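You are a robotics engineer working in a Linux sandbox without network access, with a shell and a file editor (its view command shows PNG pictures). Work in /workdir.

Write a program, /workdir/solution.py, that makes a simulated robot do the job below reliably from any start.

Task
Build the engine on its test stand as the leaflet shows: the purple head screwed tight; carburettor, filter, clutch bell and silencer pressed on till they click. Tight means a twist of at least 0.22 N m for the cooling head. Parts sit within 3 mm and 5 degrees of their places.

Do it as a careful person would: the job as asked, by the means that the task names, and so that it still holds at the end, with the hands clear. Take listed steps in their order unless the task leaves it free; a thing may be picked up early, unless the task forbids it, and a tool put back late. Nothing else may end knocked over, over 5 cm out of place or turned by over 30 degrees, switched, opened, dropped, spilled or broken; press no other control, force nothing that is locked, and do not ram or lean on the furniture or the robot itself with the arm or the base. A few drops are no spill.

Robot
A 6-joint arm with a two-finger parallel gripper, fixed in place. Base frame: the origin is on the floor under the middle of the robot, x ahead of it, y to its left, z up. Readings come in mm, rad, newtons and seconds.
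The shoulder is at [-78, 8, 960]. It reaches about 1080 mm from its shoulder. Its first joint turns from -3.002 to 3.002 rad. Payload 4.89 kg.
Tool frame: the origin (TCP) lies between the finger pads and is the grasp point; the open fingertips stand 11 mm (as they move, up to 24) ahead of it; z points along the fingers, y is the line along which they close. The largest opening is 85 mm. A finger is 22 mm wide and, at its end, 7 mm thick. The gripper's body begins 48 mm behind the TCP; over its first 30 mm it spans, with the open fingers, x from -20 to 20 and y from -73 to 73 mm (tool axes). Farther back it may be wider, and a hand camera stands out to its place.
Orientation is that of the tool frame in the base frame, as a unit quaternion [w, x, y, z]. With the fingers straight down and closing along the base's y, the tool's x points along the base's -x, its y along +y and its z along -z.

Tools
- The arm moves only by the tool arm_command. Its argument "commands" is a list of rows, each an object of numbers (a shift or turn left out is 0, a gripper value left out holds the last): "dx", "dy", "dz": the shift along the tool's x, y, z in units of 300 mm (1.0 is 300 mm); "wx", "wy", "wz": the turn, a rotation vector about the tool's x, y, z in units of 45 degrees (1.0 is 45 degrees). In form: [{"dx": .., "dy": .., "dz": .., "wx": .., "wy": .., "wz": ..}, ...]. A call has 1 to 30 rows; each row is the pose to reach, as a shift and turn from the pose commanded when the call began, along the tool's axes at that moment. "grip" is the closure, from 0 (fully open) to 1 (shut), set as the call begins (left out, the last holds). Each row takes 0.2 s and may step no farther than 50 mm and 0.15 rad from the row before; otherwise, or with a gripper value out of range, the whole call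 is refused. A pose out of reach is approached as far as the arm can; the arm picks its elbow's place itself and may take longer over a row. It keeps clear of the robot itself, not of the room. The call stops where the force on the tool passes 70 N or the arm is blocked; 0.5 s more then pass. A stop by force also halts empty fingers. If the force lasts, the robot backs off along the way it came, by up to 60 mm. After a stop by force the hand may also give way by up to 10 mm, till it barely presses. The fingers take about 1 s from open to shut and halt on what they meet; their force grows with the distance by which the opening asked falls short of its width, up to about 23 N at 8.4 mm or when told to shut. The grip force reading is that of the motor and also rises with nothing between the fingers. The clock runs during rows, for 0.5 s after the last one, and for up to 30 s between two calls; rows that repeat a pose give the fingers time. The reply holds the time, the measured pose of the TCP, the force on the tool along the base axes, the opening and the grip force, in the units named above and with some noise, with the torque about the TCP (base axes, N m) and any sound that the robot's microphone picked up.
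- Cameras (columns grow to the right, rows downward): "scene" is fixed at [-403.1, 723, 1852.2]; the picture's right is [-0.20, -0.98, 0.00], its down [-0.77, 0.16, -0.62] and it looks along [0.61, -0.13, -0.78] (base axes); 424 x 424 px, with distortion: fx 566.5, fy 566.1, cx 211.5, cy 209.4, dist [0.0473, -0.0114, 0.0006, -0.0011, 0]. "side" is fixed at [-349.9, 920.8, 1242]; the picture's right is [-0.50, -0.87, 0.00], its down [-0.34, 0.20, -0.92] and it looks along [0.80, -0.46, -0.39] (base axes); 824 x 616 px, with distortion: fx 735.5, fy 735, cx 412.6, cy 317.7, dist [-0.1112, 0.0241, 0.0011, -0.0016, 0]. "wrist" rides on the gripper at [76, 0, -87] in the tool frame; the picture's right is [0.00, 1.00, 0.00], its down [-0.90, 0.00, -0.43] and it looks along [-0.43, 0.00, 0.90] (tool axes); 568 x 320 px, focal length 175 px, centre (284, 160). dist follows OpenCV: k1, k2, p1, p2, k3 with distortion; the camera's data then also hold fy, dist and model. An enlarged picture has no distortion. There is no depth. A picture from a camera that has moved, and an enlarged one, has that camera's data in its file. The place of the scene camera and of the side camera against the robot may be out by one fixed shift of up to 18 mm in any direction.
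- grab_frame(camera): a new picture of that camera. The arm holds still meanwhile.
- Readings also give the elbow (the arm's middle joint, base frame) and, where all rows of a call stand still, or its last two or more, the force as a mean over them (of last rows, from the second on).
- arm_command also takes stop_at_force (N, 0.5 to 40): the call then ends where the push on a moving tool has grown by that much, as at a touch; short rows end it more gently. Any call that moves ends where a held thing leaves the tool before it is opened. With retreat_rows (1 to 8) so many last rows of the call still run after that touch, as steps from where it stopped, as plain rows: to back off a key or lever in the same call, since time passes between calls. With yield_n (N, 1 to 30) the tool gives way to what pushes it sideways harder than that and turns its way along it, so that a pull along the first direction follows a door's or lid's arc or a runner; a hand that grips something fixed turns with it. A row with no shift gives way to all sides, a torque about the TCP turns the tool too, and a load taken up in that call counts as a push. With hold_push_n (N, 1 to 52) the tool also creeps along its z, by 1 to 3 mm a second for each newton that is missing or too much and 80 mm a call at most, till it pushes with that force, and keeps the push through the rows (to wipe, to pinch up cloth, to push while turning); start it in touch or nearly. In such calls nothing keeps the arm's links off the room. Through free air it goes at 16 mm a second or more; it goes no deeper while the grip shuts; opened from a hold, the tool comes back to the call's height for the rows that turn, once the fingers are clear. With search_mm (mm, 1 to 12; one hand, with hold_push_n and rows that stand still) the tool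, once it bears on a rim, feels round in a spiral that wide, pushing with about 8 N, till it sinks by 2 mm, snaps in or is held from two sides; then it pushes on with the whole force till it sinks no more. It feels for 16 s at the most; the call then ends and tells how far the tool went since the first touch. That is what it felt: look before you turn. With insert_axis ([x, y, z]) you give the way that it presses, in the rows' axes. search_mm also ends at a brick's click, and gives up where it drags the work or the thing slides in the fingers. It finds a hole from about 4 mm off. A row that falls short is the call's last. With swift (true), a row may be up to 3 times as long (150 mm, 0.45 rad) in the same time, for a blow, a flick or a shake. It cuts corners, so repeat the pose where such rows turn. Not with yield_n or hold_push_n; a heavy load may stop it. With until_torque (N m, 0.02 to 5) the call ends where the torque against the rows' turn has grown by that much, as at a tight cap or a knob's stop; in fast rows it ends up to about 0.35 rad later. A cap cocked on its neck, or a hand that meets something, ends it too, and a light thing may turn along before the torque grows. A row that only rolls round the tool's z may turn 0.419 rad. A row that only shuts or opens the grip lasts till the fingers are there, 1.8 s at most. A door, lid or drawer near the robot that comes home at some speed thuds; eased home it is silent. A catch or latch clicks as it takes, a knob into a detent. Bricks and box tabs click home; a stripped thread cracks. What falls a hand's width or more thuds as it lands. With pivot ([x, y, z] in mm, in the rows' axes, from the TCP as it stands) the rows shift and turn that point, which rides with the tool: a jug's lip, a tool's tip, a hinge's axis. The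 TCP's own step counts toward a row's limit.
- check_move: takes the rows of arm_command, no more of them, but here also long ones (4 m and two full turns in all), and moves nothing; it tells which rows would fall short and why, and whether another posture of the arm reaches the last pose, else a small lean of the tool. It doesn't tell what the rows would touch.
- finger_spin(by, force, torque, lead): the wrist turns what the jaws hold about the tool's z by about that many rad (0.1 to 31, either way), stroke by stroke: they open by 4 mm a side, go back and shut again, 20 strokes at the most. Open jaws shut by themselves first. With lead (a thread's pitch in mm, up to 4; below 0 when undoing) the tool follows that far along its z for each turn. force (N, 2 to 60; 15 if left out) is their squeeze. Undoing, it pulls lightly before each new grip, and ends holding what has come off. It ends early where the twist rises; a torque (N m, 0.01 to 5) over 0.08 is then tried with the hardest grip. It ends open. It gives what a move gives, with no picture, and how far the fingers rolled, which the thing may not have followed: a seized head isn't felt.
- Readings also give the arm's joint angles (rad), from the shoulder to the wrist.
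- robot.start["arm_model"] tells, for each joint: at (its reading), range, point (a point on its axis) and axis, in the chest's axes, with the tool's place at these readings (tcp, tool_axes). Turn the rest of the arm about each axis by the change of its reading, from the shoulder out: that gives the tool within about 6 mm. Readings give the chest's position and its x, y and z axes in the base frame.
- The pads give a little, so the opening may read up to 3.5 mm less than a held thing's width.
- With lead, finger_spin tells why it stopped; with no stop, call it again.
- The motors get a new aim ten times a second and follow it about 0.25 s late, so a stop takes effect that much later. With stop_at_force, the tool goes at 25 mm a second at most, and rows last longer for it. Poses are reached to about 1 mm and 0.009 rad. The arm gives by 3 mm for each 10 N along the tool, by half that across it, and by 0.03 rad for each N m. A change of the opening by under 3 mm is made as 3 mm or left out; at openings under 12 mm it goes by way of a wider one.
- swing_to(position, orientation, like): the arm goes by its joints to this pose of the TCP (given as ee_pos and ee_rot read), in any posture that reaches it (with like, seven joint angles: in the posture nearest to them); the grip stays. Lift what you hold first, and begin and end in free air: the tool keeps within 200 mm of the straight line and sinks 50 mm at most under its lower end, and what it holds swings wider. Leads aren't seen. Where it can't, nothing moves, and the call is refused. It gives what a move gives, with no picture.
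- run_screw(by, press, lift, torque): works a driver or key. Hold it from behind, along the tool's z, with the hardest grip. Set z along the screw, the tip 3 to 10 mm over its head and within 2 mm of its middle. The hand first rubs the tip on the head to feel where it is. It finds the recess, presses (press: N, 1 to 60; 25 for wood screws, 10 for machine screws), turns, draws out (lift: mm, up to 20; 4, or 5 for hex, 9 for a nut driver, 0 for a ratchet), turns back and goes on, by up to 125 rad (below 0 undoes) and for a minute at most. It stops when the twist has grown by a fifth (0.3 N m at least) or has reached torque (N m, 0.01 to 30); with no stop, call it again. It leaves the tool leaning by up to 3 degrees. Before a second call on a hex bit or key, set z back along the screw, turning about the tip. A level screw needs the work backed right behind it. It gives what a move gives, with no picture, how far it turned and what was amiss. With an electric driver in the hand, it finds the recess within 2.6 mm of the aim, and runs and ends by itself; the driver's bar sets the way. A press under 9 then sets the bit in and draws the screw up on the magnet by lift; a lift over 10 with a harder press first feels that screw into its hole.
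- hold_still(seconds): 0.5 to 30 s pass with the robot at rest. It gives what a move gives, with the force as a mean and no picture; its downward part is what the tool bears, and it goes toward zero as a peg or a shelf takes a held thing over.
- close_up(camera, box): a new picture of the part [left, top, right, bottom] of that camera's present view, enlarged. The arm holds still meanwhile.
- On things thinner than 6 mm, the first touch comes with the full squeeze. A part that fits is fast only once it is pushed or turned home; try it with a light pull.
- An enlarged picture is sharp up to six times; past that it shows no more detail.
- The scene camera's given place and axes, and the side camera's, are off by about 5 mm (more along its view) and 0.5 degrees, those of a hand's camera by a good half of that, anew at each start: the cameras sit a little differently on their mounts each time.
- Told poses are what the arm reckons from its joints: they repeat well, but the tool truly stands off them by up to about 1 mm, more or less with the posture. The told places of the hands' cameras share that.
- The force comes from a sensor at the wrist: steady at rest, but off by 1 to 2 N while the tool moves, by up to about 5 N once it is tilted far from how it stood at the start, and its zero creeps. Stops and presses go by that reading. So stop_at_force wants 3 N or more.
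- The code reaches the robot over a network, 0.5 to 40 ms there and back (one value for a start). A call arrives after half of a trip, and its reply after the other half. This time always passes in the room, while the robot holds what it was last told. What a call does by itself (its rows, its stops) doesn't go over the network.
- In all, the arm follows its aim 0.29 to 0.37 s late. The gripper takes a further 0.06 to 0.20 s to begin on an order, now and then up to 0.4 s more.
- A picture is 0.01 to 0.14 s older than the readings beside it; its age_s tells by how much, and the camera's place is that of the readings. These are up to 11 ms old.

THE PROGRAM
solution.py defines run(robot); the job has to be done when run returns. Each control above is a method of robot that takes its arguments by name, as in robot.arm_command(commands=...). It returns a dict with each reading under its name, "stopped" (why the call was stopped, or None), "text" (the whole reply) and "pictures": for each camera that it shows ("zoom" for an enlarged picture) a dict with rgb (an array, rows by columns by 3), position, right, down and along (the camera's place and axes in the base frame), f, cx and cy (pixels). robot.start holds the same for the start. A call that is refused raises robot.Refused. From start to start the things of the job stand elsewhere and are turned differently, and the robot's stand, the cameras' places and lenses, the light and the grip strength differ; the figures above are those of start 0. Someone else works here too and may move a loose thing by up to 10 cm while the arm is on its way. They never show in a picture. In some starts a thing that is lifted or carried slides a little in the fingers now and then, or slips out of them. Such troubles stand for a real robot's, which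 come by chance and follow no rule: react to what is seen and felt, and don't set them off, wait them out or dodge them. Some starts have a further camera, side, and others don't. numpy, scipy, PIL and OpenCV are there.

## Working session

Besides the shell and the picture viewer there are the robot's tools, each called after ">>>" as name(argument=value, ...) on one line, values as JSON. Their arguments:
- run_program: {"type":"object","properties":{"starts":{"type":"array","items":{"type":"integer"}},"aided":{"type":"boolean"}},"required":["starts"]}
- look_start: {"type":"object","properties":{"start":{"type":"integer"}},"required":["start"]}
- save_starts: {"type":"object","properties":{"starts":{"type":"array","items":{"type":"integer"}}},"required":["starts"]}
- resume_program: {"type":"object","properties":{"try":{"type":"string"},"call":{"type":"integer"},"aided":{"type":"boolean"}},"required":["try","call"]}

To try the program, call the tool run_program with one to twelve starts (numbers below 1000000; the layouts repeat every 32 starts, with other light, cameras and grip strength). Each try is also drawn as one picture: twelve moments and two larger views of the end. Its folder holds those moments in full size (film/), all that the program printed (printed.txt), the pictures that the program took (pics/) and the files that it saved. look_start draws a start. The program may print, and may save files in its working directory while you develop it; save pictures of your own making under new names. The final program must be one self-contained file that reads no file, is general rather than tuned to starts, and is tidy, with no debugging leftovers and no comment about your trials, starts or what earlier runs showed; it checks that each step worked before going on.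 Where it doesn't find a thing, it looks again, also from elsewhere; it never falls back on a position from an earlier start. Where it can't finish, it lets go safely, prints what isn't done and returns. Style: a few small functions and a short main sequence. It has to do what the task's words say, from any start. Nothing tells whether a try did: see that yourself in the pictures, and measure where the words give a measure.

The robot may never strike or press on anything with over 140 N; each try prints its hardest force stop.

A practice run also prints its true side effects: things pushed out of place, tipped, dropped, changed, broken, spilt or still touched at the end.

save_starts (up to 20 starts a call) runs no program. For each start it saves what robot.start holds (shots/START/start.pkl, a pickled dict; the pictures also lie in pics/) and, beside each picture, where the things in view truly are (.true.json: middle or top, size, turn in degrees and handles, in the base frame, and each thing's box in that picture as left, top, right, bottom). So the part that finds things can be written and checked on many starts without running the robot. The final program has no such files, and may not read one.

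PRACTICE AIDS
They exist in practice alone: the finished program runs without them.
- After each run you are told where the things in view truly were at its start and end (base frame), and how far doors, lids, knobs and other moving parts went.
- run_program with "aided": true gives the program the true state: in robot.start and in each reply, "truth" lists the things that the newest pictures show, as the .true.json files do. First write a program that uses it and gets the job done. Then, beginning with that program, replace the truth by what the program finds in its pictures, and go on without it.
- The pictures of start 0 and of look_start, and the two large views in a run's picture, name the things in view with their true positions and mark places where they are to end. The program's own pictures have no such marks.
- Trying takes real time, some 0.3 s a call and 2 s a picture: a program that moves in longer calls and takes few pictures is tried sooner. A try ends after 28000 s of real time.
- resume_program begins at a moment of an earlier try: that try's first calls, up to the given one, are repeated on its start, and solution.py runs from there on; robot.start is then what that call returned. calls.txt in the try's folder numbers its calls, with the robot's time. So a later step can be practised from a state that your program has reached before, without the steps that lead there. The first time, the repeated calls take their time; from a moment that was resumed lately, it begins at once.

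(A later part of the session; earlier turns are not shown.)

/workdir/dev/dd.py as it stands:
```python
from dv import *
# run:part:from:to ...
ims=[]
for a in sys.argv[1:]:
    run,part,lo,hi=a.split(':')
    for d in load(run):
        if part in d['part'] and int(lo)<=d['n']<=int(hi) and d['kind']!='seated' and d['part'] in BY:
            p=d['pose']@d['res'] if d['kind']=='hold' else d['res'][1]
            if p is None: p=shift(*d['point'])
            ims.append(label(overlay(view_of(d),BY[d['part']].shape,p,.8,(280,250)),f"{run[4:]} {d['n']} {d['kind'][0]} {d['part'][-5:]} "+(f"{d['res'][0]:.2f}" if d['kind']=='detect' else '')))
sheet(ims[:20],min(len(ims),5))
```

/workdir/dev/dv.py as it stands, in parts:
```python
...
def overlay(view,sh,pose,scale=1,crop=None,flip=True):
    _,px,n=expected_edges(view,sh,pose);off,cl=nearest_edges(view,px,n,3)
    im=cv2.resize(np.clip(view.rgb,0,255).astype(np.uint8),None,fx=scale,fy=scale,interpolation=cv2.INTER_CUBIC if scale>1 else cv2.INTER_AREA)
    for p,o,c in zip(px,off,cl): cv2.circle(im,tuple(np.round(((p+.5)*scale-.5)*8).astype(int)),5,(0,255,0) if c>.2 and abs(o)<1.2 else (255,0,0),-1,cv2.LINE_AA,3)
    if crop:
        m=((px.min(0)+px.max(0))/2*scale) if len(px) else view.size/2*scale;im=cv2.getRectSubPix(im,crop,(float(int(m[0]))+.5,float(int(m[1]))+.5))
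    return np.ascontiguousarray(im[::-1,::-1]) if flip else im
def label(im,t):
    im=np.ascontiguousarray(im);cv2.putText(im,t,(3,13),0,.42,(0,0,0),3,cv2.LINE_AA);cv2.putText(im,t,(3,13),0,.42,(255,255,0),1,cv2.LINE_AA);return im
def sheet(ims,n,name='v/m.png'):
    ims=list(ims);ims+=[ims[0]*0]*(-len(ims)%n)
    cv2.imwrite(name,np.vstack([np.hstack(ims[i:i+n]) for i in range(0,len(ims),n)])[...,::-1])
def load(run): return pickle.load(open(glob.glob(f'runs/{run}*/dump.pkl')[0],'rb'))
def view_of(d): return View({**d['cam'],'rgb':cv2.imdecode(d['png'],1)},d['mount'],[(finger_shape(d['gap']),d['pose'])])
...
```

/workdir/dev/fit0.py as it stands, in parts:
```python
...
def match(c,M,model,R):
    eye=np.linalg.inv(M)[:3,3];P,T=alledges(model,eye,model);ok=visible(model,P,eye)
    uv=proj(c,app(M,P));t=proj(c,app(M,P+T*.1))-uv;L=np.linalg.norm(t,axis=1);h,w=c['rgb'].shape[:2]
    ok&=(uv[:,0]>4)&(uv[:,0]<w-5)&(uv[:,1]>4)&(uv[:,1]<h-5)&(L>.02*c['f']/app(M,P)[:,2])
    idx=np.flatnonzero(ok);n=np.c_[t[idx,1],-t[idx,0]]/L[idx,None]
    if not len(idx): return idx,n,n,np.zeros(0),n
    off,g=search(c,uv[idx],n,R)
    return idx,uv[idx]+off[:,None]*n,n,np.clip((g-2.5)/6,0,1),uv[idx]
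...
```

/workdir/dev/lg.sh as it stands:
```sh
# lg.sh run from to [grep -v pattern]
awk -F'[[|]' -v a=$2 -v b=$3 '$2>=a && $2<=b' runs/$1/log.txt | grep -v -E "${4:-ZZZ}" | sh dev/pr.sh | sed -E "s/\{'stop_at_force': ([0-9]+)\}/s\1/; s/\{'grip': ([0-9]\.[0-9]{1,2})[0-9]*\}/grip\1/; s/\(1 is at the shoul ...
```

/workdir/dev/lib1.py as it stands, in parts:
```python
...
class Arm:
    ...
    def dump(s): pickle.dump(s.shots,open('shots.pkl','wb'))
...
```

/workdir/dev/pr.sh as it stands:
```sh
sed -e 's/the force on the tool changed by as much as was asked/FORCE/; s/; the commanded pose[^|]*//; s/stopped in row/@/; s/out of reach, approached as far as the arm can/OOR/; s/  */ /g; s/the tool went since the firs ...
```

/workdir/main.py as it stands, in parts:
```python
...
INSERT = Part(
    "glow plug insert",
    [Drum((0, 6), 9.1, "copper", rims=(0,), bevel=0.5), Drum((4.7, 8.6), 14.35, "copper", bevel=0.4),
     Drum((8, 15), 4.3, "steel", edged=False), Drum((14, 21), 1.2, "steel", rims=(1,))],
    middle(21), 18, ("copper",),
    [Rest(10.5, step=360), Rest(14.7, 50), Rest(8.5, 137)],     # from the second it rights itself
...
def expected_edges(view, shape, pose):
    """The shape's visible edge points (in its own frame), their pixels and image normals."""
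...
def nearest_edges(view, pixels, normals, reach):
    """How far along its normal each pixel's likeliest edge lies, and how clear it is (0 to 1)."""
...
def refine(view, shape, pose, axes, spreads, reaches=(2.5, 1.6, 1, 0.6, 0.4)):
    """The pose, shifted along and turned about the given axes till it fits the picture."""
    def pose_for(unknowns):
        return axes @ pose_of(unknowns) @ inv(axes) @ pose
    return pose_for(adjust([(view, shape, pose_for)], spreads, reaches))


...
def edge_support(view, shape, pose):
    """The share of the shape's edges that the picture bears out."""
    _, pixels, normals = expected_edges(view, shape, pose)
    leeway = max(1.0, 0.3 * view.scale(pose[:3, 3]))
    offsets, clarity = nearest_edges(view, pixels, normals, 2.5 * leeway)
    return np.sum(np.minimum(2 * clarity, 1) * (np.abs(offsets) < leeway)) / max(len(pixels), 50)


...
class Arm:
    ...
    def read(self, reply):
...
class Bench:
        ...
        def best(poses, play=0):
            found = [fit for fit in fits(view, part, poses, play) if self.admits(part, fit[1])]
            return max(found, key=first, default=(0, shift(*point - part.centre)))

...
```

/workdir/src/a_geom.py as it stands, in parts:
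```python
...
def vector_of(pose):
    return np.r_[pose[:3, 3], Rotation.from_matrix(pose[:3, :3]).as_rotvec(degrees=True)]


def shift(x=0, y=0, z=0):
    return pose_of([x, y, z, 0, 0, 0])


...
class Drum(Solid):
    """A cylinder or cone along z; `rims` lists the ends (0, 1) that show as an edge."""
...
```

```bash
cd /workdir && sh dev/lg.sh 022_start129 52 74 detect; echo ...; N=90 sh dev/lg.sh 022_start129 169 245 "detect"
```

```text
[52|140] HOLD0 fuel tank (-0.1 -0.2 0.2 0.1 1.6 -0.3) 0.63 gap 56.0 true (0.2 0.9 0.3)
[52|140] PICK fuel tank gap 56.0 post (60 23) fit spin 0 lean -25 roll 0
[53|142] . arm 3 (562.5 815.9 894.6) F (-0.4 0.6 -1.2) g 56.0 29.1 
[54|144] . arm 6 (464.7 684.4 895.5) F (-0.9 0.5 -1.7) g 56.0 29.0 
[55|146] . arm 5 (464.8 684.2 810.2) F (-0.5 0.0 -1.0) g 56.0 28.6 
[56|146] HOLD fuel tank (6.5 0.0 5.3 0.1 25.8 -0.0) 0.73 gap 56.0 true (0.6 0.4 0.6)
[57|146] sight (0.0 0.0 -0.1) 0.80
[58|150] . arm 6 (460.7 681.7 807.0) F (-0.4 -0.4 -2.4) g 56.0 28.7 
[59|155] . arm 22 s4 (461.1 681.8 798.9) F (-1.1 -0.3 -2.6) g 56.0 28.4 
[60|156] . arm 1 s4 (461.1 681.9 799.0) F (-1.2 -0.1 -2.6) g 56.0 28.4 
[61|161] . arm 22 s4 (454.8 676.0 798.6) F (-0.2 0.1 -2.9) g 56.0 28.8 
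[62|162] . arm 1 s4 (454.5 675.1 798.7) F (-0.3 0.1 -3.0) g 56.0 28.9 
[63|165] ! arm 22 s4 (456.8 672.7 798.5) F (-1.1 0.6 -2.9) g 56.0 28.4 @ 15: FORCE
[64|168] . arm 10 s20 (457.9 677.2 796.4) F (-1.3 0.1 -2.4) g 56.0 27.9 
[65|170] ! arm 6 {'hold_push_n': 12} (457.9 677.3 789.1) F (-0.8 -0.6 11.6) g 56.0 28.5 
[65|170] IN fuel tank True (-5.7 0.1 -4.6 0.2 -0.5 -0.2)
[66|171] . arm 2 (457.9 677.2 789.2) F (-0.3 1.7 7.9) g 56.0 28.4 
[67|172] . arm 2 (457.5 676.8 789.2) F (1.6 1.4 4.0) g 56.0 28.6 
[68|173] . arm 2 (457.6 676.9 789.3) F (-0.4 -0.4 4.5) g 56.0 28.9 
[69|174] . arm 2 (457.3 676.5 789.3) F (-0.3 2.0 0.9) g 56.0 28.5 
[70|176] . arm 1 grip0.17 (457.0 676.2 787.7) F (-0.7 0.2 -2.0) g 70.0 0.1 
[71|177] . arm 5 (432.1 651.9 816.0) F (-0.4 -0.1 -2.7) g 70.0 0.0 
[72|177] sight (0.4 -0.0 -0.2) 0.75
[73|177] SEATED fuel tank False (-0.0 -0.0 -1.5 -0.0 0.0 0.4) 0.27 true (-1.5 1.1 4.6)
[73|177] SAY The fuel tank: it is not seen at its place.
[74|180] . arm 4 (432.4 652.1 939.9) F (-0.6 -0.3 -2.5) g 70.0 0.0 
...
[170|428] . arm 13 s6 (427.5 526.8 769.0) F (-0.8 0.4 1.4) g 42.4 0.0 
[171|430] . arm 1 grip1.0 (427.5 526.8 769.2) F (-0.7 0.6 1.3) g 28.8 28.7 
[172|430] HOLD0 glow plug insert (1.6 -0.3 -0.3 -0.0 -9.3 -0.0) 0.79 gap 28.8 true (1.5 0.5 -0.1)
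[172|430] PICK glow plug insert gap 28.8 post (286 2) fit spin 0 lean 0 roll 0
[173|432] . arm 4 (427.4 526.9 895.3) F (0.2 0.0 0.2) g 28.8 28.8 
[174|434] . arm 8 (485.2 745.3 895.3) F (0.6 0.2 0.5) g 28.8 28.8 
[175|435] ! arm 3 (489.6 752.9 887.8) F (0.4 0.2 0.2) g 28.8 28.7 OOR: row 1 (row 1: joint 3 at its end ; short by 13.0 mm and 0.0 rad)
[175|435] SAY The glow plug insert: NOTGET.
[176|437] . arm 3 s15 (489.1 751.5 899.4) F (0.4 0.5 0.4) g 28.8 28.8 
[177|438] . arm 1 (485.7 745.6 900.5) F (0.4 0.7 1.0) g 28.8 29.1 
[178|440] . arm 8 (279.6 665.5 850.3) F (0.0 0.1 1.4) g 28.8 28.4 
[179|444] . arm 4 s10 (279.8 666.1 786.5) F (0.4 -0.2 0.8) g 28.8 28.8 
[180|447] ! arm 22 s4 (279.3 666.6 771.2) F (0.1 0.5 1.4) g 28.8 28.7 @ 13: FORCE
[181|448] . arm 1 grip0.49 (279.3 666.6 771.2) F (0.0 0.4 1.0) g 42.8 0.0 
[182|450] . arm 5 (278.6 673.6 815.8) F (0.3 0.2 0.7) g 42.8 0.1 
[183|451] . arm 1 grip0.49 (278.7 673.6 815.8) F (0.0 0.3 0.6) g 42.8 0.1 
[184|452] . arm 3 (278.7 672.9 931.3) F (0.2 -0.1 -0.1) g 42.8 0.1 
[185|454] . arm 4 (280.3 661.4 931.4) F (-0.4 -0.2 0.7) g 42.8 0.1 
[186|459] . arm 5 s10 (280.8 661.7 816.4) F (-0.6 0.1 -0.3) g 42.8 0.0 
[188|467] . arm 13 s6 (281.1 662.6 768.0) F (0.3 -0.3 0.4) g 42.8 0.0 
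[189|468] . arm 1 grip1.0 (281.0 662.6 768.1) F (0.4 0.0 0.8) g 28.8 28.9 
[190|468] HOLD0 glow plug insert (1.3 -0.4 -0.0 -0.0 -9.5 -0.0) 0.81 gap 28.8 true (0.9 0.6 -0.1)
[190|468] PICK glow plug insert gap 28.8 post (230 -0) fit spin 0 lean 0 roll 0
[191|470] . arm 3 s15 (281.2 662.5 780.5) F (0.4 -0.2 -0.3) g 28.8 28.7 
[192|471] . arm 3 (280.9 662.1 895.5) F (-0.6 0.0 0.0) g 28.8 28.5 
[193|473] . arm 7 (485.6 745.5 896.1) F (-0.2 -0.1 0.9) g 28.8 29.1 
[194|474] ! arm 3 (489.3 752.8 888.7) F (0.5 -0.1 0.6) g 28.8 28.7 OOR: row 1 (row 1: joint 3 at its end ; short by 14.0 mm and 0.0 rad)
[194|474] SAY The glow plug insert: NOTGET.
[195|476] . arm 3 s15 (488.8 751.9 900.5) F (-0.6 0.0 -0.1) g 28.8 29.2 
[196|477] . arm 1 (485.2 745.1 900.6) F (-0.3 -0.6 1.1) g 28.8 28.6 
[197|479] . arm 9 (258.8 687.3 851.4) F (0.1 0.3 0.9) g 28.8 28.8 
[198|483] . arm 4 s10 (258.3 687.0 786.2) F (0.4 -0.7 0.8) g 28.8 29.1 
[199|486] ! arm 22 s4 (258.2 687.0 770.3) F (0.4 -0.4 1.7) g 28.8 28.4 @ 14: FORCE
[200|488] . arm 1 grip0.49 (258.2 687.0 770.4) F (0.2 -0.9 0.7) g 42.8 0.0 
[201|489] . arm 5 (257.1 694.2 814.3) F (0.3 -0.3 -0.4) g 42.8 0.0 
[202|490] . arm 1 grip0.49 (257.1 694.2 814.3) F (0.2 -0.3 0.0) g 42.8 0.0 
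[203|491] . arm 3 (256.9 694.2 931.1) F (-0.2 0.2 -0.4) g 42.8 0.0 
[204|493] . arm 4 (260.0 681.6 930.9) F (-0.7 -0.4 0.4) g 42.8 0.0 
[205|499] . arm 5 s10 (259.8 681.9 816.2) F (-0.2 -0.5 0.8) g 42.8 0.1 
[207|509] . arm 13 s6 (260.2 682.8 768.0) F (-0.3 -0.1 0.2) g 42.8 0.0 
[208|511] . arm 1 grip1.0 (260.2 682.8 768.1) F (-0.5 -0.1 0.6) g 28.8 29.6 
[209|511] HOLD0 glow plug insert (-1.3 -0.1 1.4 0.1 -0.3 -0.0) 0.76 gap 28.8 true (1.0 0.9 -0.1)
[209|511] PICK glow plug insert gap 28.8 post (216 12) fit spin 0 lean 0 roll 0
[210|512] . arm 3 s15 (260.0 682.7 780.3) F (0.0 -0.2 -0.8) g 28.8 29.2 
[211|514] . arm 3 (260.0 681.6 895.9) F (-0.3 0.8 -0.4) g 28.8 28.2 
[212|516] ! arm 8 (453.4 746.5 896.2) F (0.0 0.3 0.1) g 0.0 23.6 heard: thud|@ 7: the held thing left the tool
[213|517] . arm 1 grip0.83 (453.3 746.5 896.2) F (-0.5 0.1 0.2) g 14.0 0.1 
[213|517] SAY The glow plug insert: it slipped out of the fingers.
[214|518] . arm 2 (453.2 746.4 941.2) F (-0.8 0.3 -0.5) g 14.0 0.1 
[215|520] . arm 5 (414.6 654.0 1071.1) F (-0.2 -0.4 -0.1) g 14.0 0.0 
[216|521] . arm 3 (414.7 654.1 1071.2) F (-0.5 -0.4 0.0) g 14.0 0.0 
[217|523] . arm 1 grip0.0 (414.7 654.1 1071.2) F (0.0 0.0 0.1) g 85.2 0.0 
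[229|541] . arm 1 grip0.49 (414.7 654.1 1071.2) F (-0.7 -0.5 0.1) g 43.2 0.1 
[230|542] . arm 1 (414.7 654.1 1071.2) F (-0.4 -0.4 0.1) g 43.2 0.1 
[231|544] . arm 7 (397.2 726.2 931.2) F (0.2 0.4 0.2) g 43.2 0.1 
[232|550] . arm 5 s10 (397.2 725.1 813.8) F (-0.6 0.3 1.0) g 43.2 0.0 
[234|555] . arm 13 s6 (397.9 724.3 768.3) F (0.5 0.3 0.8) g 43.2 0.1 
[235|556] . arm 1 grip1.0 (398.0 724.3 768.6) F (0.4 0.6 1.1) g 28.8 29.1 
[236|556] HOLD0 glow plug insert (1.7 0.1 -0.3 -0.0 -9.8 -0.0) 0.79 gap 28.8 true (1.3 0.8 -0.1)
[236|556] PICK glow plug insert gap 28.8 post (126 -55) fit spin 0 lean 0 roll -0
[237|558] . arm 3 s15 (397.7 724.2 779.9) F (-0.2 -0.5 -0.6) g 28.8 28.9 
[238|560] . arm 3 (397.7 724.7 895.9) F (-0.1 -0.5 0.1) g 28.8 28.2 
[239|562] . arm 10 (483.9 743.0 895.7) F (-0.5 -0.4 0.4) g 28.8 28.2 
[240|564] ! arm 3 (488.6 751.6 889.5) F (-0.3 -0.5 0.6) g 28.8 28.4 OOR: row 1 (row 1: joint 3 at its end ; short by 16.0 mm and 0.0 rad)
[240|564] SAY The glow plug insert: NOTGET.
[241|565] . arm 3 s15 (487.9 750.1 900.4) F (0.0 0.3 0.5) g 28.8 28.5 
[242|566] . arm 1 (484.2 743.4 901.3) F (-0.3 0.6 0.7) g 28.8 28.3 
[243|568] ! arm 8 (280.3 665.2 850.5) F (0.2 0.1 0.7) g 0.0 23.2 heard: thud|@ 8: the held thing left the tool
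[244|570] MOVED glow plug insert (217 462 315) (340 584 19)
[244|570] ! arm 1 grip0.83 (280.3 665.2 850.6) F (0.2 0.0 0.4) g 14.0 0.0 heard: thud, thud
[244|570] SAY The glow plug insert: it slipped out of the fingers.
[245|571] MOVED glow plug insert (340 584 19) (349 574 11)
[245|571] . arm 3 (280.3 665.1 940.4) F (-0.1 -0.1 0.4) g 14.0 0.0 
```

```bash
cd /workdir && cat dev/dv.py | head -50; ls runs | cut -c1-3 | uniq -c | tr '\n' ' '; python3 - <<'EOF'
import glob,re,collections,numpy as np
R=collections.defaultdict(list)
for f in sorted(glob.glob('runs/0[012]*/log.txt')):
    if int(f[5:8])<8: continue
    for l in open(f):
        m=re.match(r'\[(\d+)\|\d+\]\s+(HOLD0?) (.*?) \((.*?)\) ([\d.]+)',l)
        if m and len(m[4].split())==6: R[m[2],m[3]].append((np.array(m[4].split(),float),float(m[5]),f[5:-8],m[1]))
for k in sorted(R):
    a=np.array([r[0] for r in R[k]]); s=np.array([r[1] for r in R[k]])
    big=[f"{r[2][:3]}/{r[2][9:]}:{r[3]}({r[0][0]:.0f},{r[0][2]:.0f},{r[0][4]:.0f})" for r in R[k] if abs(r[0][4])>3.2]
    print(k,len(a),'med',np.median(a,0)[[0,2,4]].round(1),'mad',np.median(abs(a-np.median(a,0)),0)[[0,2,4]].round(1),'sup',np.percentile(s,[5,50]).round(2),' '.join(big[:9]))
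EOF
```

```text
import sys;sys.path.insert(0,'.')
from main import *
import pickle,glob
np.set_printoptions(suppress=True,linewidth=200)
BY={p.name:p for p in PARTS}
def overlay(view,sh,pose,scale=1,crop=None,flip=True):
    _,px,n=expected_edges(view,sh,pose);off,cl=nearest_edges(view,px,n,3)
    im=cv2.resize(np.clip(view.rgb,0,255).astype(np.uint8),None,fx=scale,fy=scale,interpolation=cv2.INTER_CUBIC if scale>1 else cv2.INTER_AREA)
    for p,o,c in zip(px,off,cl): cv2.circle(im,tuple(np.round(((p+.5)*scale-.5)*8).astype(int)),5,(0,255,0) if c>.2 and abs(o)<1.2 else (255,0,0),-1,cv2.LINE_AA,3)
    if crop:
        m=((px.min(0)+px.max(0))/2*scale) if len(px) else view.size/2*scale;im=cv2.getRectSubPix(im,crop,(float(int(m[0]))+.5,float(int(m[1]))+.5))
    return np.ascontiguousarray(im[::-1,::-1]) if flip else im
def label(im,t):
    im=np.ascontiguousarray(im);cv2.putText(im,t,(3,13),0,.42,(0,0,0),3,cv2.LINE_AA);cv2.putText(im,t,(3,13),0,.42,(255,255,0),1,cv2.LINE_AA);return im
def sheet(ims,n,name='v/m.png'):
    ims=list(ims);ims+=[ims[0]*0]*(-len(ims)%n)
    cv2.imwrite(name,np.vstack([np.hstack(ims[i:i+n]) for i in range(0,len(ims),n)])[...,::-1])
def load(run): return pickle.load(open(glob.glob(f'runs/{run}*/dump.pkl')[0],'rb'))
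def view_of(d): return View({**d['cam'],'rgb':cv2.imdecode(d['png'],1)},d['mount'],[(finger_shape(d['gap']),d['pose'])])
if __name__=='__main__':
    ims=[]
    for run in sys.argv[2:]:
      for d in load(run):
        if d['kind']=='hold' and (sys.argv[1]=='all' or sys.argv[1] in d['part']):
            ims.append(label(overlay(view_of(d),BY[d['part']].shape,d['pose']@d['res'],1,(360,320)),f"{run} {d['n']}"))
    sheet(ims,min(len(ims),4))
import json,re
def file_view(run,n):
    j=json.load(open(f'runs/{run}/pics/{n:03d}_zoom.json'));j['rgb']=cv2.imread(f'runs/{run}/pics/{n:03d}_zoom.png')[...,::-1]
    m=re.search(r'CAL \((.*?)\) \((.*?)\)',open(f'runs/{run}/log.txt').read())
    return View(j,pose_of(np.array(m[1].split(),float))),pose_of(np.array(m[2].split(),float))
      1 003       1 004       1 005       1 006       1 007       1 008       6 009       1 010       4 011       8 012       4 013       4 014       4 015       4 016       2 017       4 019       4 020      12 021       4 022 ('HOLD', 'air filter') 28 med [-0.2  0.3 -1.5] mad [0.2 0.3 0.8] sup [0.5  0.64] 010/0:198(2,2,-11)
('HOLD', 'carburettor') 30 med [ 0.6 -0.6 -0.6] mad [0.3 0.6 0.4] sup [0.67 0.72] 
('HOLD', 'clutch bell') 32 med [ 0.2 -0.1 -0.2] mad [0.2 0.2 0.2] sup [0.46 0.9 ] 012/3:313(1,-3,10) 019/16:942(3,1,-21)
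('HOLD', 'cooling head') 55 med [0.1 0.1 0. ] mad [0.2 0.1 0.1] sup [0.69 0.76] 
('HOLD', 'cylinder liner') 35 med [0.1 0.  0.1] mad [0.2 0.3 0.1] sup [0.71 0.76] 
('HOLD', 'flywheel') 31 med [ 0.1  0.1 -0.3] mad [0.3 0.3 0.6] sup [0.74 0.8 ] 014/8:430(-2,-2,12)
('HOLD', 'fuel tank') 48 med [-0.1  0.1 -0. ] mad [0.4 0.4 0.2] sup [0.54 0.69] 022/129:56(6,5,26)
('HOLD', 'glow plug insert') 33 med [-0.1  0.2 -0.2] mad [0.2 0.2 0.3] sup [0.71 0.76] 010/0:134(-0,-0,9) 013/11:103(1,1,10)
('HOLD', 'silencer') 26 med [-0.5  0.1 -0.2] mad [0.5 0.2 0.4] sup [0.67 0.73] 
('HOLD0', 'air filter') 39 med [-0.1  0.  -0.4] mad [0.2 0.3 0.6] sup [0.52 0.64] 
('HOLD0', 'carburettor') 39 med [ 0.   0.5 -1.2] mad [0.2 0.4 0.2] sup [0.62 0.69] 
('HOLD0', 'clutch bell') 39 med [ 0.1  0.  -0.2] mad [0.2 0.2 0.3] sup [0.87 0.91] 012/3:301(0,-1,-23) 015/20:576(1,-2,6)
('HOLD0', 'cooling head') 55 med [ 0.3 -0.1 -0.6] mad [0.2 0.3 0.2] sup [0.73 0.78] 
('HOLD0', 'cylinder liner') 50 med [0.  0.  0.6] mad [0.5 0.4 0.4] sup [0.69 0.76] 
('HOLD0', 'flywheel') 53 med [ 0.  -0.2  0.1] mad [0.3 0.5 0.2] sup [0.77 0.84] 
('HOLD0', 'fuel tank') 47 med [-0.5  0.7 -0.1] mad [0.4 0.2 0.4] sup [0.59 0.69] 
('HOLD0', 'glow plug insert') 52 med [-0.2  0.4 -0.4] mad [0.5 0.6 0.4] sup [0.69 0.78] 013/11:99(2,-0,-10) 014/8:186(2,-1,-10) 015/20:174(1,0,-10) 015/20:248(1,-0,-10) 015/26:220(2,-0,-10) 019/17:196(2,-0,-10) 020/21:87(-2,2,-8) 020/21:91(0,-1,7) 020/22:86(2,0,-10)
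('HOLD0', 'silencer') 38 med [ 0.4 -0.7  0.3] mad [0.2 0.2 0.2] sup [0.67 0.73] 
```

```bash
cd /workdir && export OMP_NUM_THREADS=1 && python3 dev/dd.py 022_start129:tank:50:60 022_start129:insert:170:210
```

```text
(no output)
```

View /workdir/v/m.png

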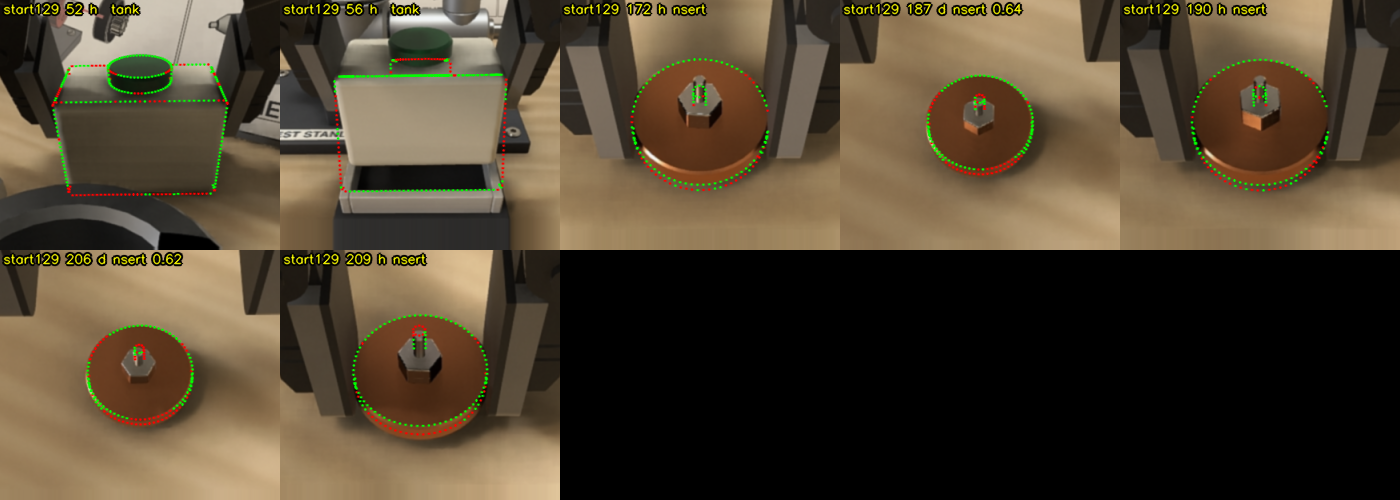

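```bash
cd /workdir && export OMP_NUM_THREADS=1 && cat > dev/ins.py <<'EOF'
from dv import *
H=[]
for r in sorted(glob.glob('runs/0*/dump.pkl')):
    if int(r[5:8])<11: continue
    for d in pickle.load(open(r,'rb')):
        if d['kind']=='hold': d['run']=r[5:8]+'/'+r[14:-9]; H.append(d)
pickle.dump(H,open('v/holds.pkl','wb'))
print(len(H))
I=[d for d in H if 'insert' in d['part'] and d['seen'] is d['hold']]
ims=[]
for d in I[::7][:8]:
    v=view_of(d); before=d['pose']@d['hold']; pads=d['pose']@shift(z=21)
    f=refine(v,INSERT.shape,before,pads,(2,.3,2,0,0,0))
    ims.append(label(overlay(v,INSERT.shape,f,1.8,(350,350)),f"{d['run']} {edge_support(v,INSERT.shape,f):.2f} {vector_of(inv(before)@f)[:3].round(1)}"))
sheet(ims,4)
EOF
python3 dev/ins.py
```

```text
724Traceback (most recent call last):
  File "/workdir/dev/ins.py", line 9, in <module>
    I=[d for d in H if 'insert' in d['part'] and d['seen'] is d['hold']]
                                                 ~^^^^^^^^
KeyError: 'seen'
```

View /workdir/v/m.png

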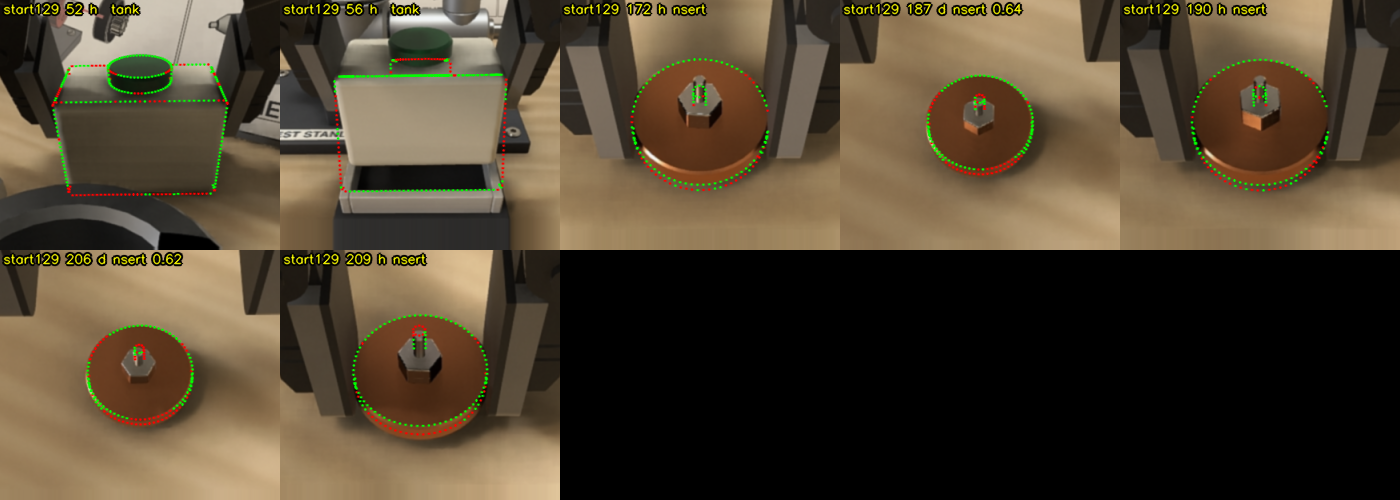

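```bash
cd /workdir && export OMP_NUM_THREADS=1 && sed -i "s/if d\['kind'\]=='hold': d/if d['kind']=='hold' and 'seen' in d: d/" dev/ins.py && python3 dev/ins.py
```

```text
708
```

View /workdir/v/m.png

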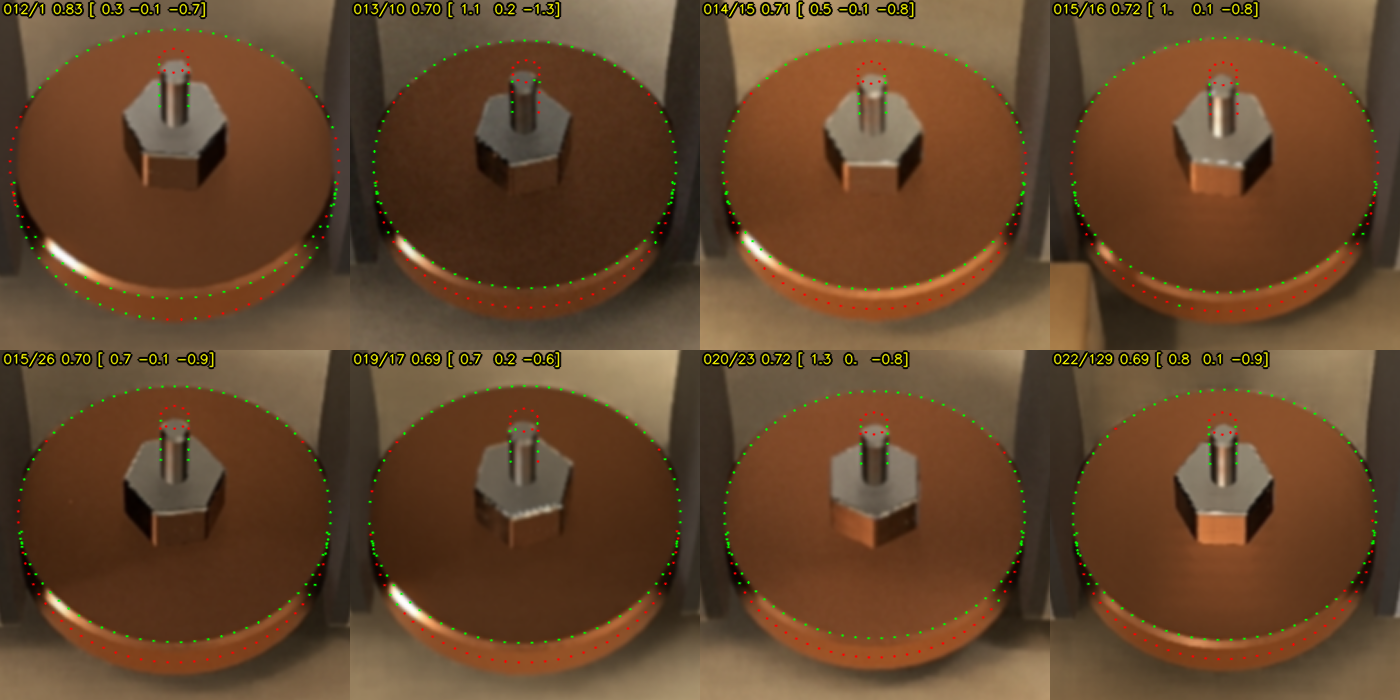

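```bash
cd /workdir && export OMP_NUM_THREADS=1 && cat > dev/ins2.py <<'EOF'
from dv import *
H=pickle.load(open('v/holds.pkl','rb'))
I=[d for d in H if 'insert' in d['part'] and d['seen'] is d['hold'] and not d['run'].startswith('020/21')][::3]
V=[view_of(d) for d in I]
def shape(z0,z1,r,b,hz,hr,pz,pr):
    return [Drum((0, 6), 9.1, "copper", rims=(0,), bevel=0.5), Drum((z0, z1), r, "copper", bevel=b),
     Drum((8, hz), hr, "steel", rims=(1,)), Drum((14, pz), pr, "steel", rims=(1,))]
def ev(p):
    sh=shape(*p);S=[];O=[]
    for d,v in zip(I,V):
        before=d['pose']@d['hold']; pads=d['pose']@shift(z=21)
        f=refine(v,sh,before,pads,(2,.3,2,0,0,0),(1.6,1,.6,.4))
        _,px,n=expected_edges(v,sh,f);o,c=nearest_edges(v,px,n,4)
        S.append([np.mean(np.minimum(2*c,1)*np.exp(-(o/1.6)**2)),edge_support(v,sh,f)]);O.append(vector_of(inv(before)@f)[:3])
    return np.mean(S,0),np.mean(O,0),np.std(O,0)
p=np.array([4.9,9.8,14.35,.6,15,4.0,21,1.2]);best=ev(p);print(len(I),best)
for st in(.4,.2,.1):
  for rep in range(2):
    for i in(0,1,3,4,5,7,6):
        for s in(st,-st):
            q=p.copy();q[i]+=s*(.5 if i in(5,7) else 1);e=ev(q)
            if e[0][0]>best[0][0]: p,best=q,e;break
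  print(p,np.round(best[0],3),best[1].round(2),best[2].round(2),flush=True)
EOF
time python3 dev/ins2.py
```

```text
17 (array([0.6658454 , 0.76857614]), array([-0.00729142, -0.10159709, -0.99123959]), array([0.68070406, 0.2338382 , 0.99519535]))
[ 4.9   9.8  14.35  0.6  15.    4.   20.6   1.2 ] [0.678 0.78 ] [-0.   -0.1  -0.98] [0.69 0.24 1.02]
[ 4.9   9.8  14.35  0.6  14.8   4.1  20.6   1.2 ] [0.688 0.782] [ 0.04 -0.11 -1.03] [0.69 0.24 1.02]
[ 4.9   9.8  14.35  0.6  14.8   4.1  20.7   1.15] [0.688 0.782] [ 0.04 -0.11 -1.03] [0.7  0.24 1.02]
real	1m40.182s
user	1m39.974s
sys	0m0.176s
```

```bash
cd /workdir && export OMP_NUM_THREADS=1 && python3 - <<'EOF'
s=open('dev/ins2.py').read()
s=s[:s.index('p=np.array')]+'''
for p in ([4.9,9.8,14.35,.6,14.8,4.1,20.7,1.15],[4.9,9.8,14.5,.6,14.8,4.1,20.7,1.15],[5,10,14.5,.8,15,4.1,21,1.2],[5,10,14.5,.4,15,4.1,21,1.2],[5,10,14.6,.6,15,4.1,21,1.2]):
    print(p,*[np.round(x,2) for x in ev(p)])
sh=shape(5,10,14.5,.8,15,4.1,21,1.2);ims=[]
for d,v in list(zip(I,V))[::2][:8]:
    before=d['pose']@d['hold']; pads=d['pose']@shift(z=21)
    f=refine(v,sh,before,pads,(2,.3,2,.3,3,.5))
    ims.append(label(overlay(v,sh,f,1.8,(350,350)),f"{d['run']} {edge_support(v,sh,f):.2f} {vector_of(inv(before)@f)[[0,2,4]].round(1)}"))
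sheet(ims,4)
'''
open('dev/ins3.py','w').write(s)
EOF
python3 dev/ins3.py
```

```text
[4.9, 9.8, 14.35, 0.6, 14.8, 4.1, 20.7, 1.15] [0.69 0.78] [ 0.04 -0.11 -1.03] [0.7  0.24 1.02]
[4.9, 9.8, 14.5, 0.6, 14.8, 4.1, 20.7, 1.15] [0.7  0.79] [-0.06 -0.1  -1.06] [0.78 0.23 1.2 ]
[5, 10, 14.5, 0.8, 15, 4.1, 21, 1.2] [0.68 0.77] [ 0.12 -0.11 -1.32] [0.85 0.23 1.13]
[5, 10, 14.5, 0.4, 15, 4.1, 21, 1.2] [0.68 0.78] [ 0.14 -0.1  -1.56] [0.7  0.24 1.05]
[5, 10, 14.6, 0.6, 15, 4.1, 21, 1.2] [0.7  0.79] [ 0.3  -0.11 -1.7 ] [0.75 0.25 1.13]
```

View /workdir/v/m.png

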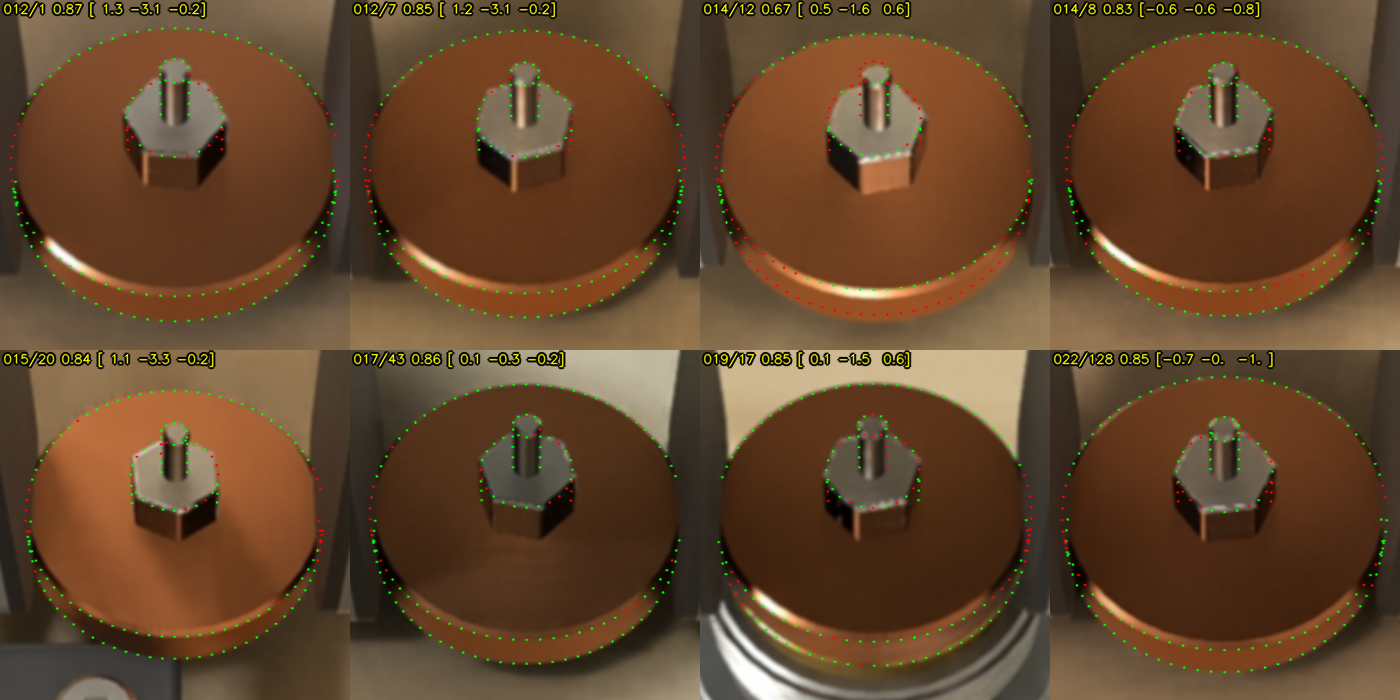

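```bash
cd /workdir && export OMP_NUM_THREADS=1 && python3 - <<'EOF'
s=open('dev/ins2.py').read()
s=s[:s.index('p=np.array')].replace("(2,.3,2,0,0,0),(1.6,1,.6,.4)","(2,.3,2,.3,3,.5)")+'''
def shape(z0,z1,r,b,rims):
    return [Drum((0, 6), 9.1, "copper", rims=(0,), bevel=0.5), Drum((z0, z1-b), r, "copper",rims=rims),Drum((z1-b, z1), (r,r-b), "copper",rims=(1,)),
     Drum((8, 15), 4.1, "steel", rims=(1,)), Drum((14, 21), 1.2, "steel", rims=(1,))]
for rims in((0,1),(0,)):
 for z0 in(5.4,5.8):
  for r in (14.3,14.5):
   for b in(.6,.9):
    p=z0,10,r,b,rims
    print(p,*[np.round(x,2) for x in ev(p)])
'''
open('dev/ins3.py','w').write(s)
EOF
python3 dev/ins3.py
```

```text
(5.4, 10, 14.3, 0.6, (0, 1)) [0.76 0.86] [-0.85 -0.14  0.03] [0.69 0.24 1.19]
(5.4, 10, 14.3, 0.9, (0, 1)) [0.6  0.72] [-0.76 -0.1   0.21] [0.5  0.2  0.97]
(5.4, 10, 14.5, 0.6, (0, 1)) [0.76 0.86] [-0.15 -0.13 -1.02] [0.68 0.25 1.17]
(5.4, 10, 14.5, 0.9, (0, 1)) [0.62 0.73] [-0.22 -0.12 -0.65] [0.52 0.22 0.94]
(5.8, 10, 14.3, 0.6, (0, 1)) [0.74 0.86] [-1.08 -0.14  0.27] [0.7  0.25 1.19]
(5.8, 10, 14.3, 0.9, (0, 1)) [0.6  0.71] [-0.9  -0.11  0.37] [0.72 0.19 1.16]
(5.8, 10, 14.5, 0.6, (0, 1)) [0.75 0.85] [-0.37 -0.13 -0.78] [0.63 0.25 1.13]
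(5.8, 10, 14.5, 0.9, (0, 1)) [0.63 0.74] [-0.58 -0.12 -0.24] [0.67 0.22 1.17]
(5.4, 10, 14.3, 0.6, (0,)) [0.79 0.9 ] [-0.8  -0.13  0.17] [0.71 0.25 1.21]
(5.4, 10, 14.3, 0.9, (0,)) [0.67 0.81] [-0.82 -0.1   0.52] [0.63 0.22 1.13]
(5.4, 10, 14.5, 0.6, (0,)) [0.8 0.9] [-0.04 -0.12 -0.84] [0.7  0.25 1.25]
(5.4, 10, 14.5, 0.9, (0,)) [0.69 0.83] [-0.26 -0.1  -0.28] [0.58 0.23 1.1 ]
(5.8, 10, 14.3, 0.6, (0,)) [0.78 0.9 ] [-1.05 -0.14  0.41] [0.74 0.25 1.21]
(5.8, 10, 14.3, 0.9, (0,)) [0.71 0.82] [-1.21 -0.12  0.94] [0.68 0.21 1.18]
(5.8, 10, 14.5, 0.6, (0,)) [0.78 0.89] [-0.31 -0.13 -0.61] [0.7  0.24 1.15]
(5.8, 10, 14.5, 0.9, (0,)) [0.74 0.87] [-0.66 -0.11  0.07] [0.67 0.24 1.16]
```

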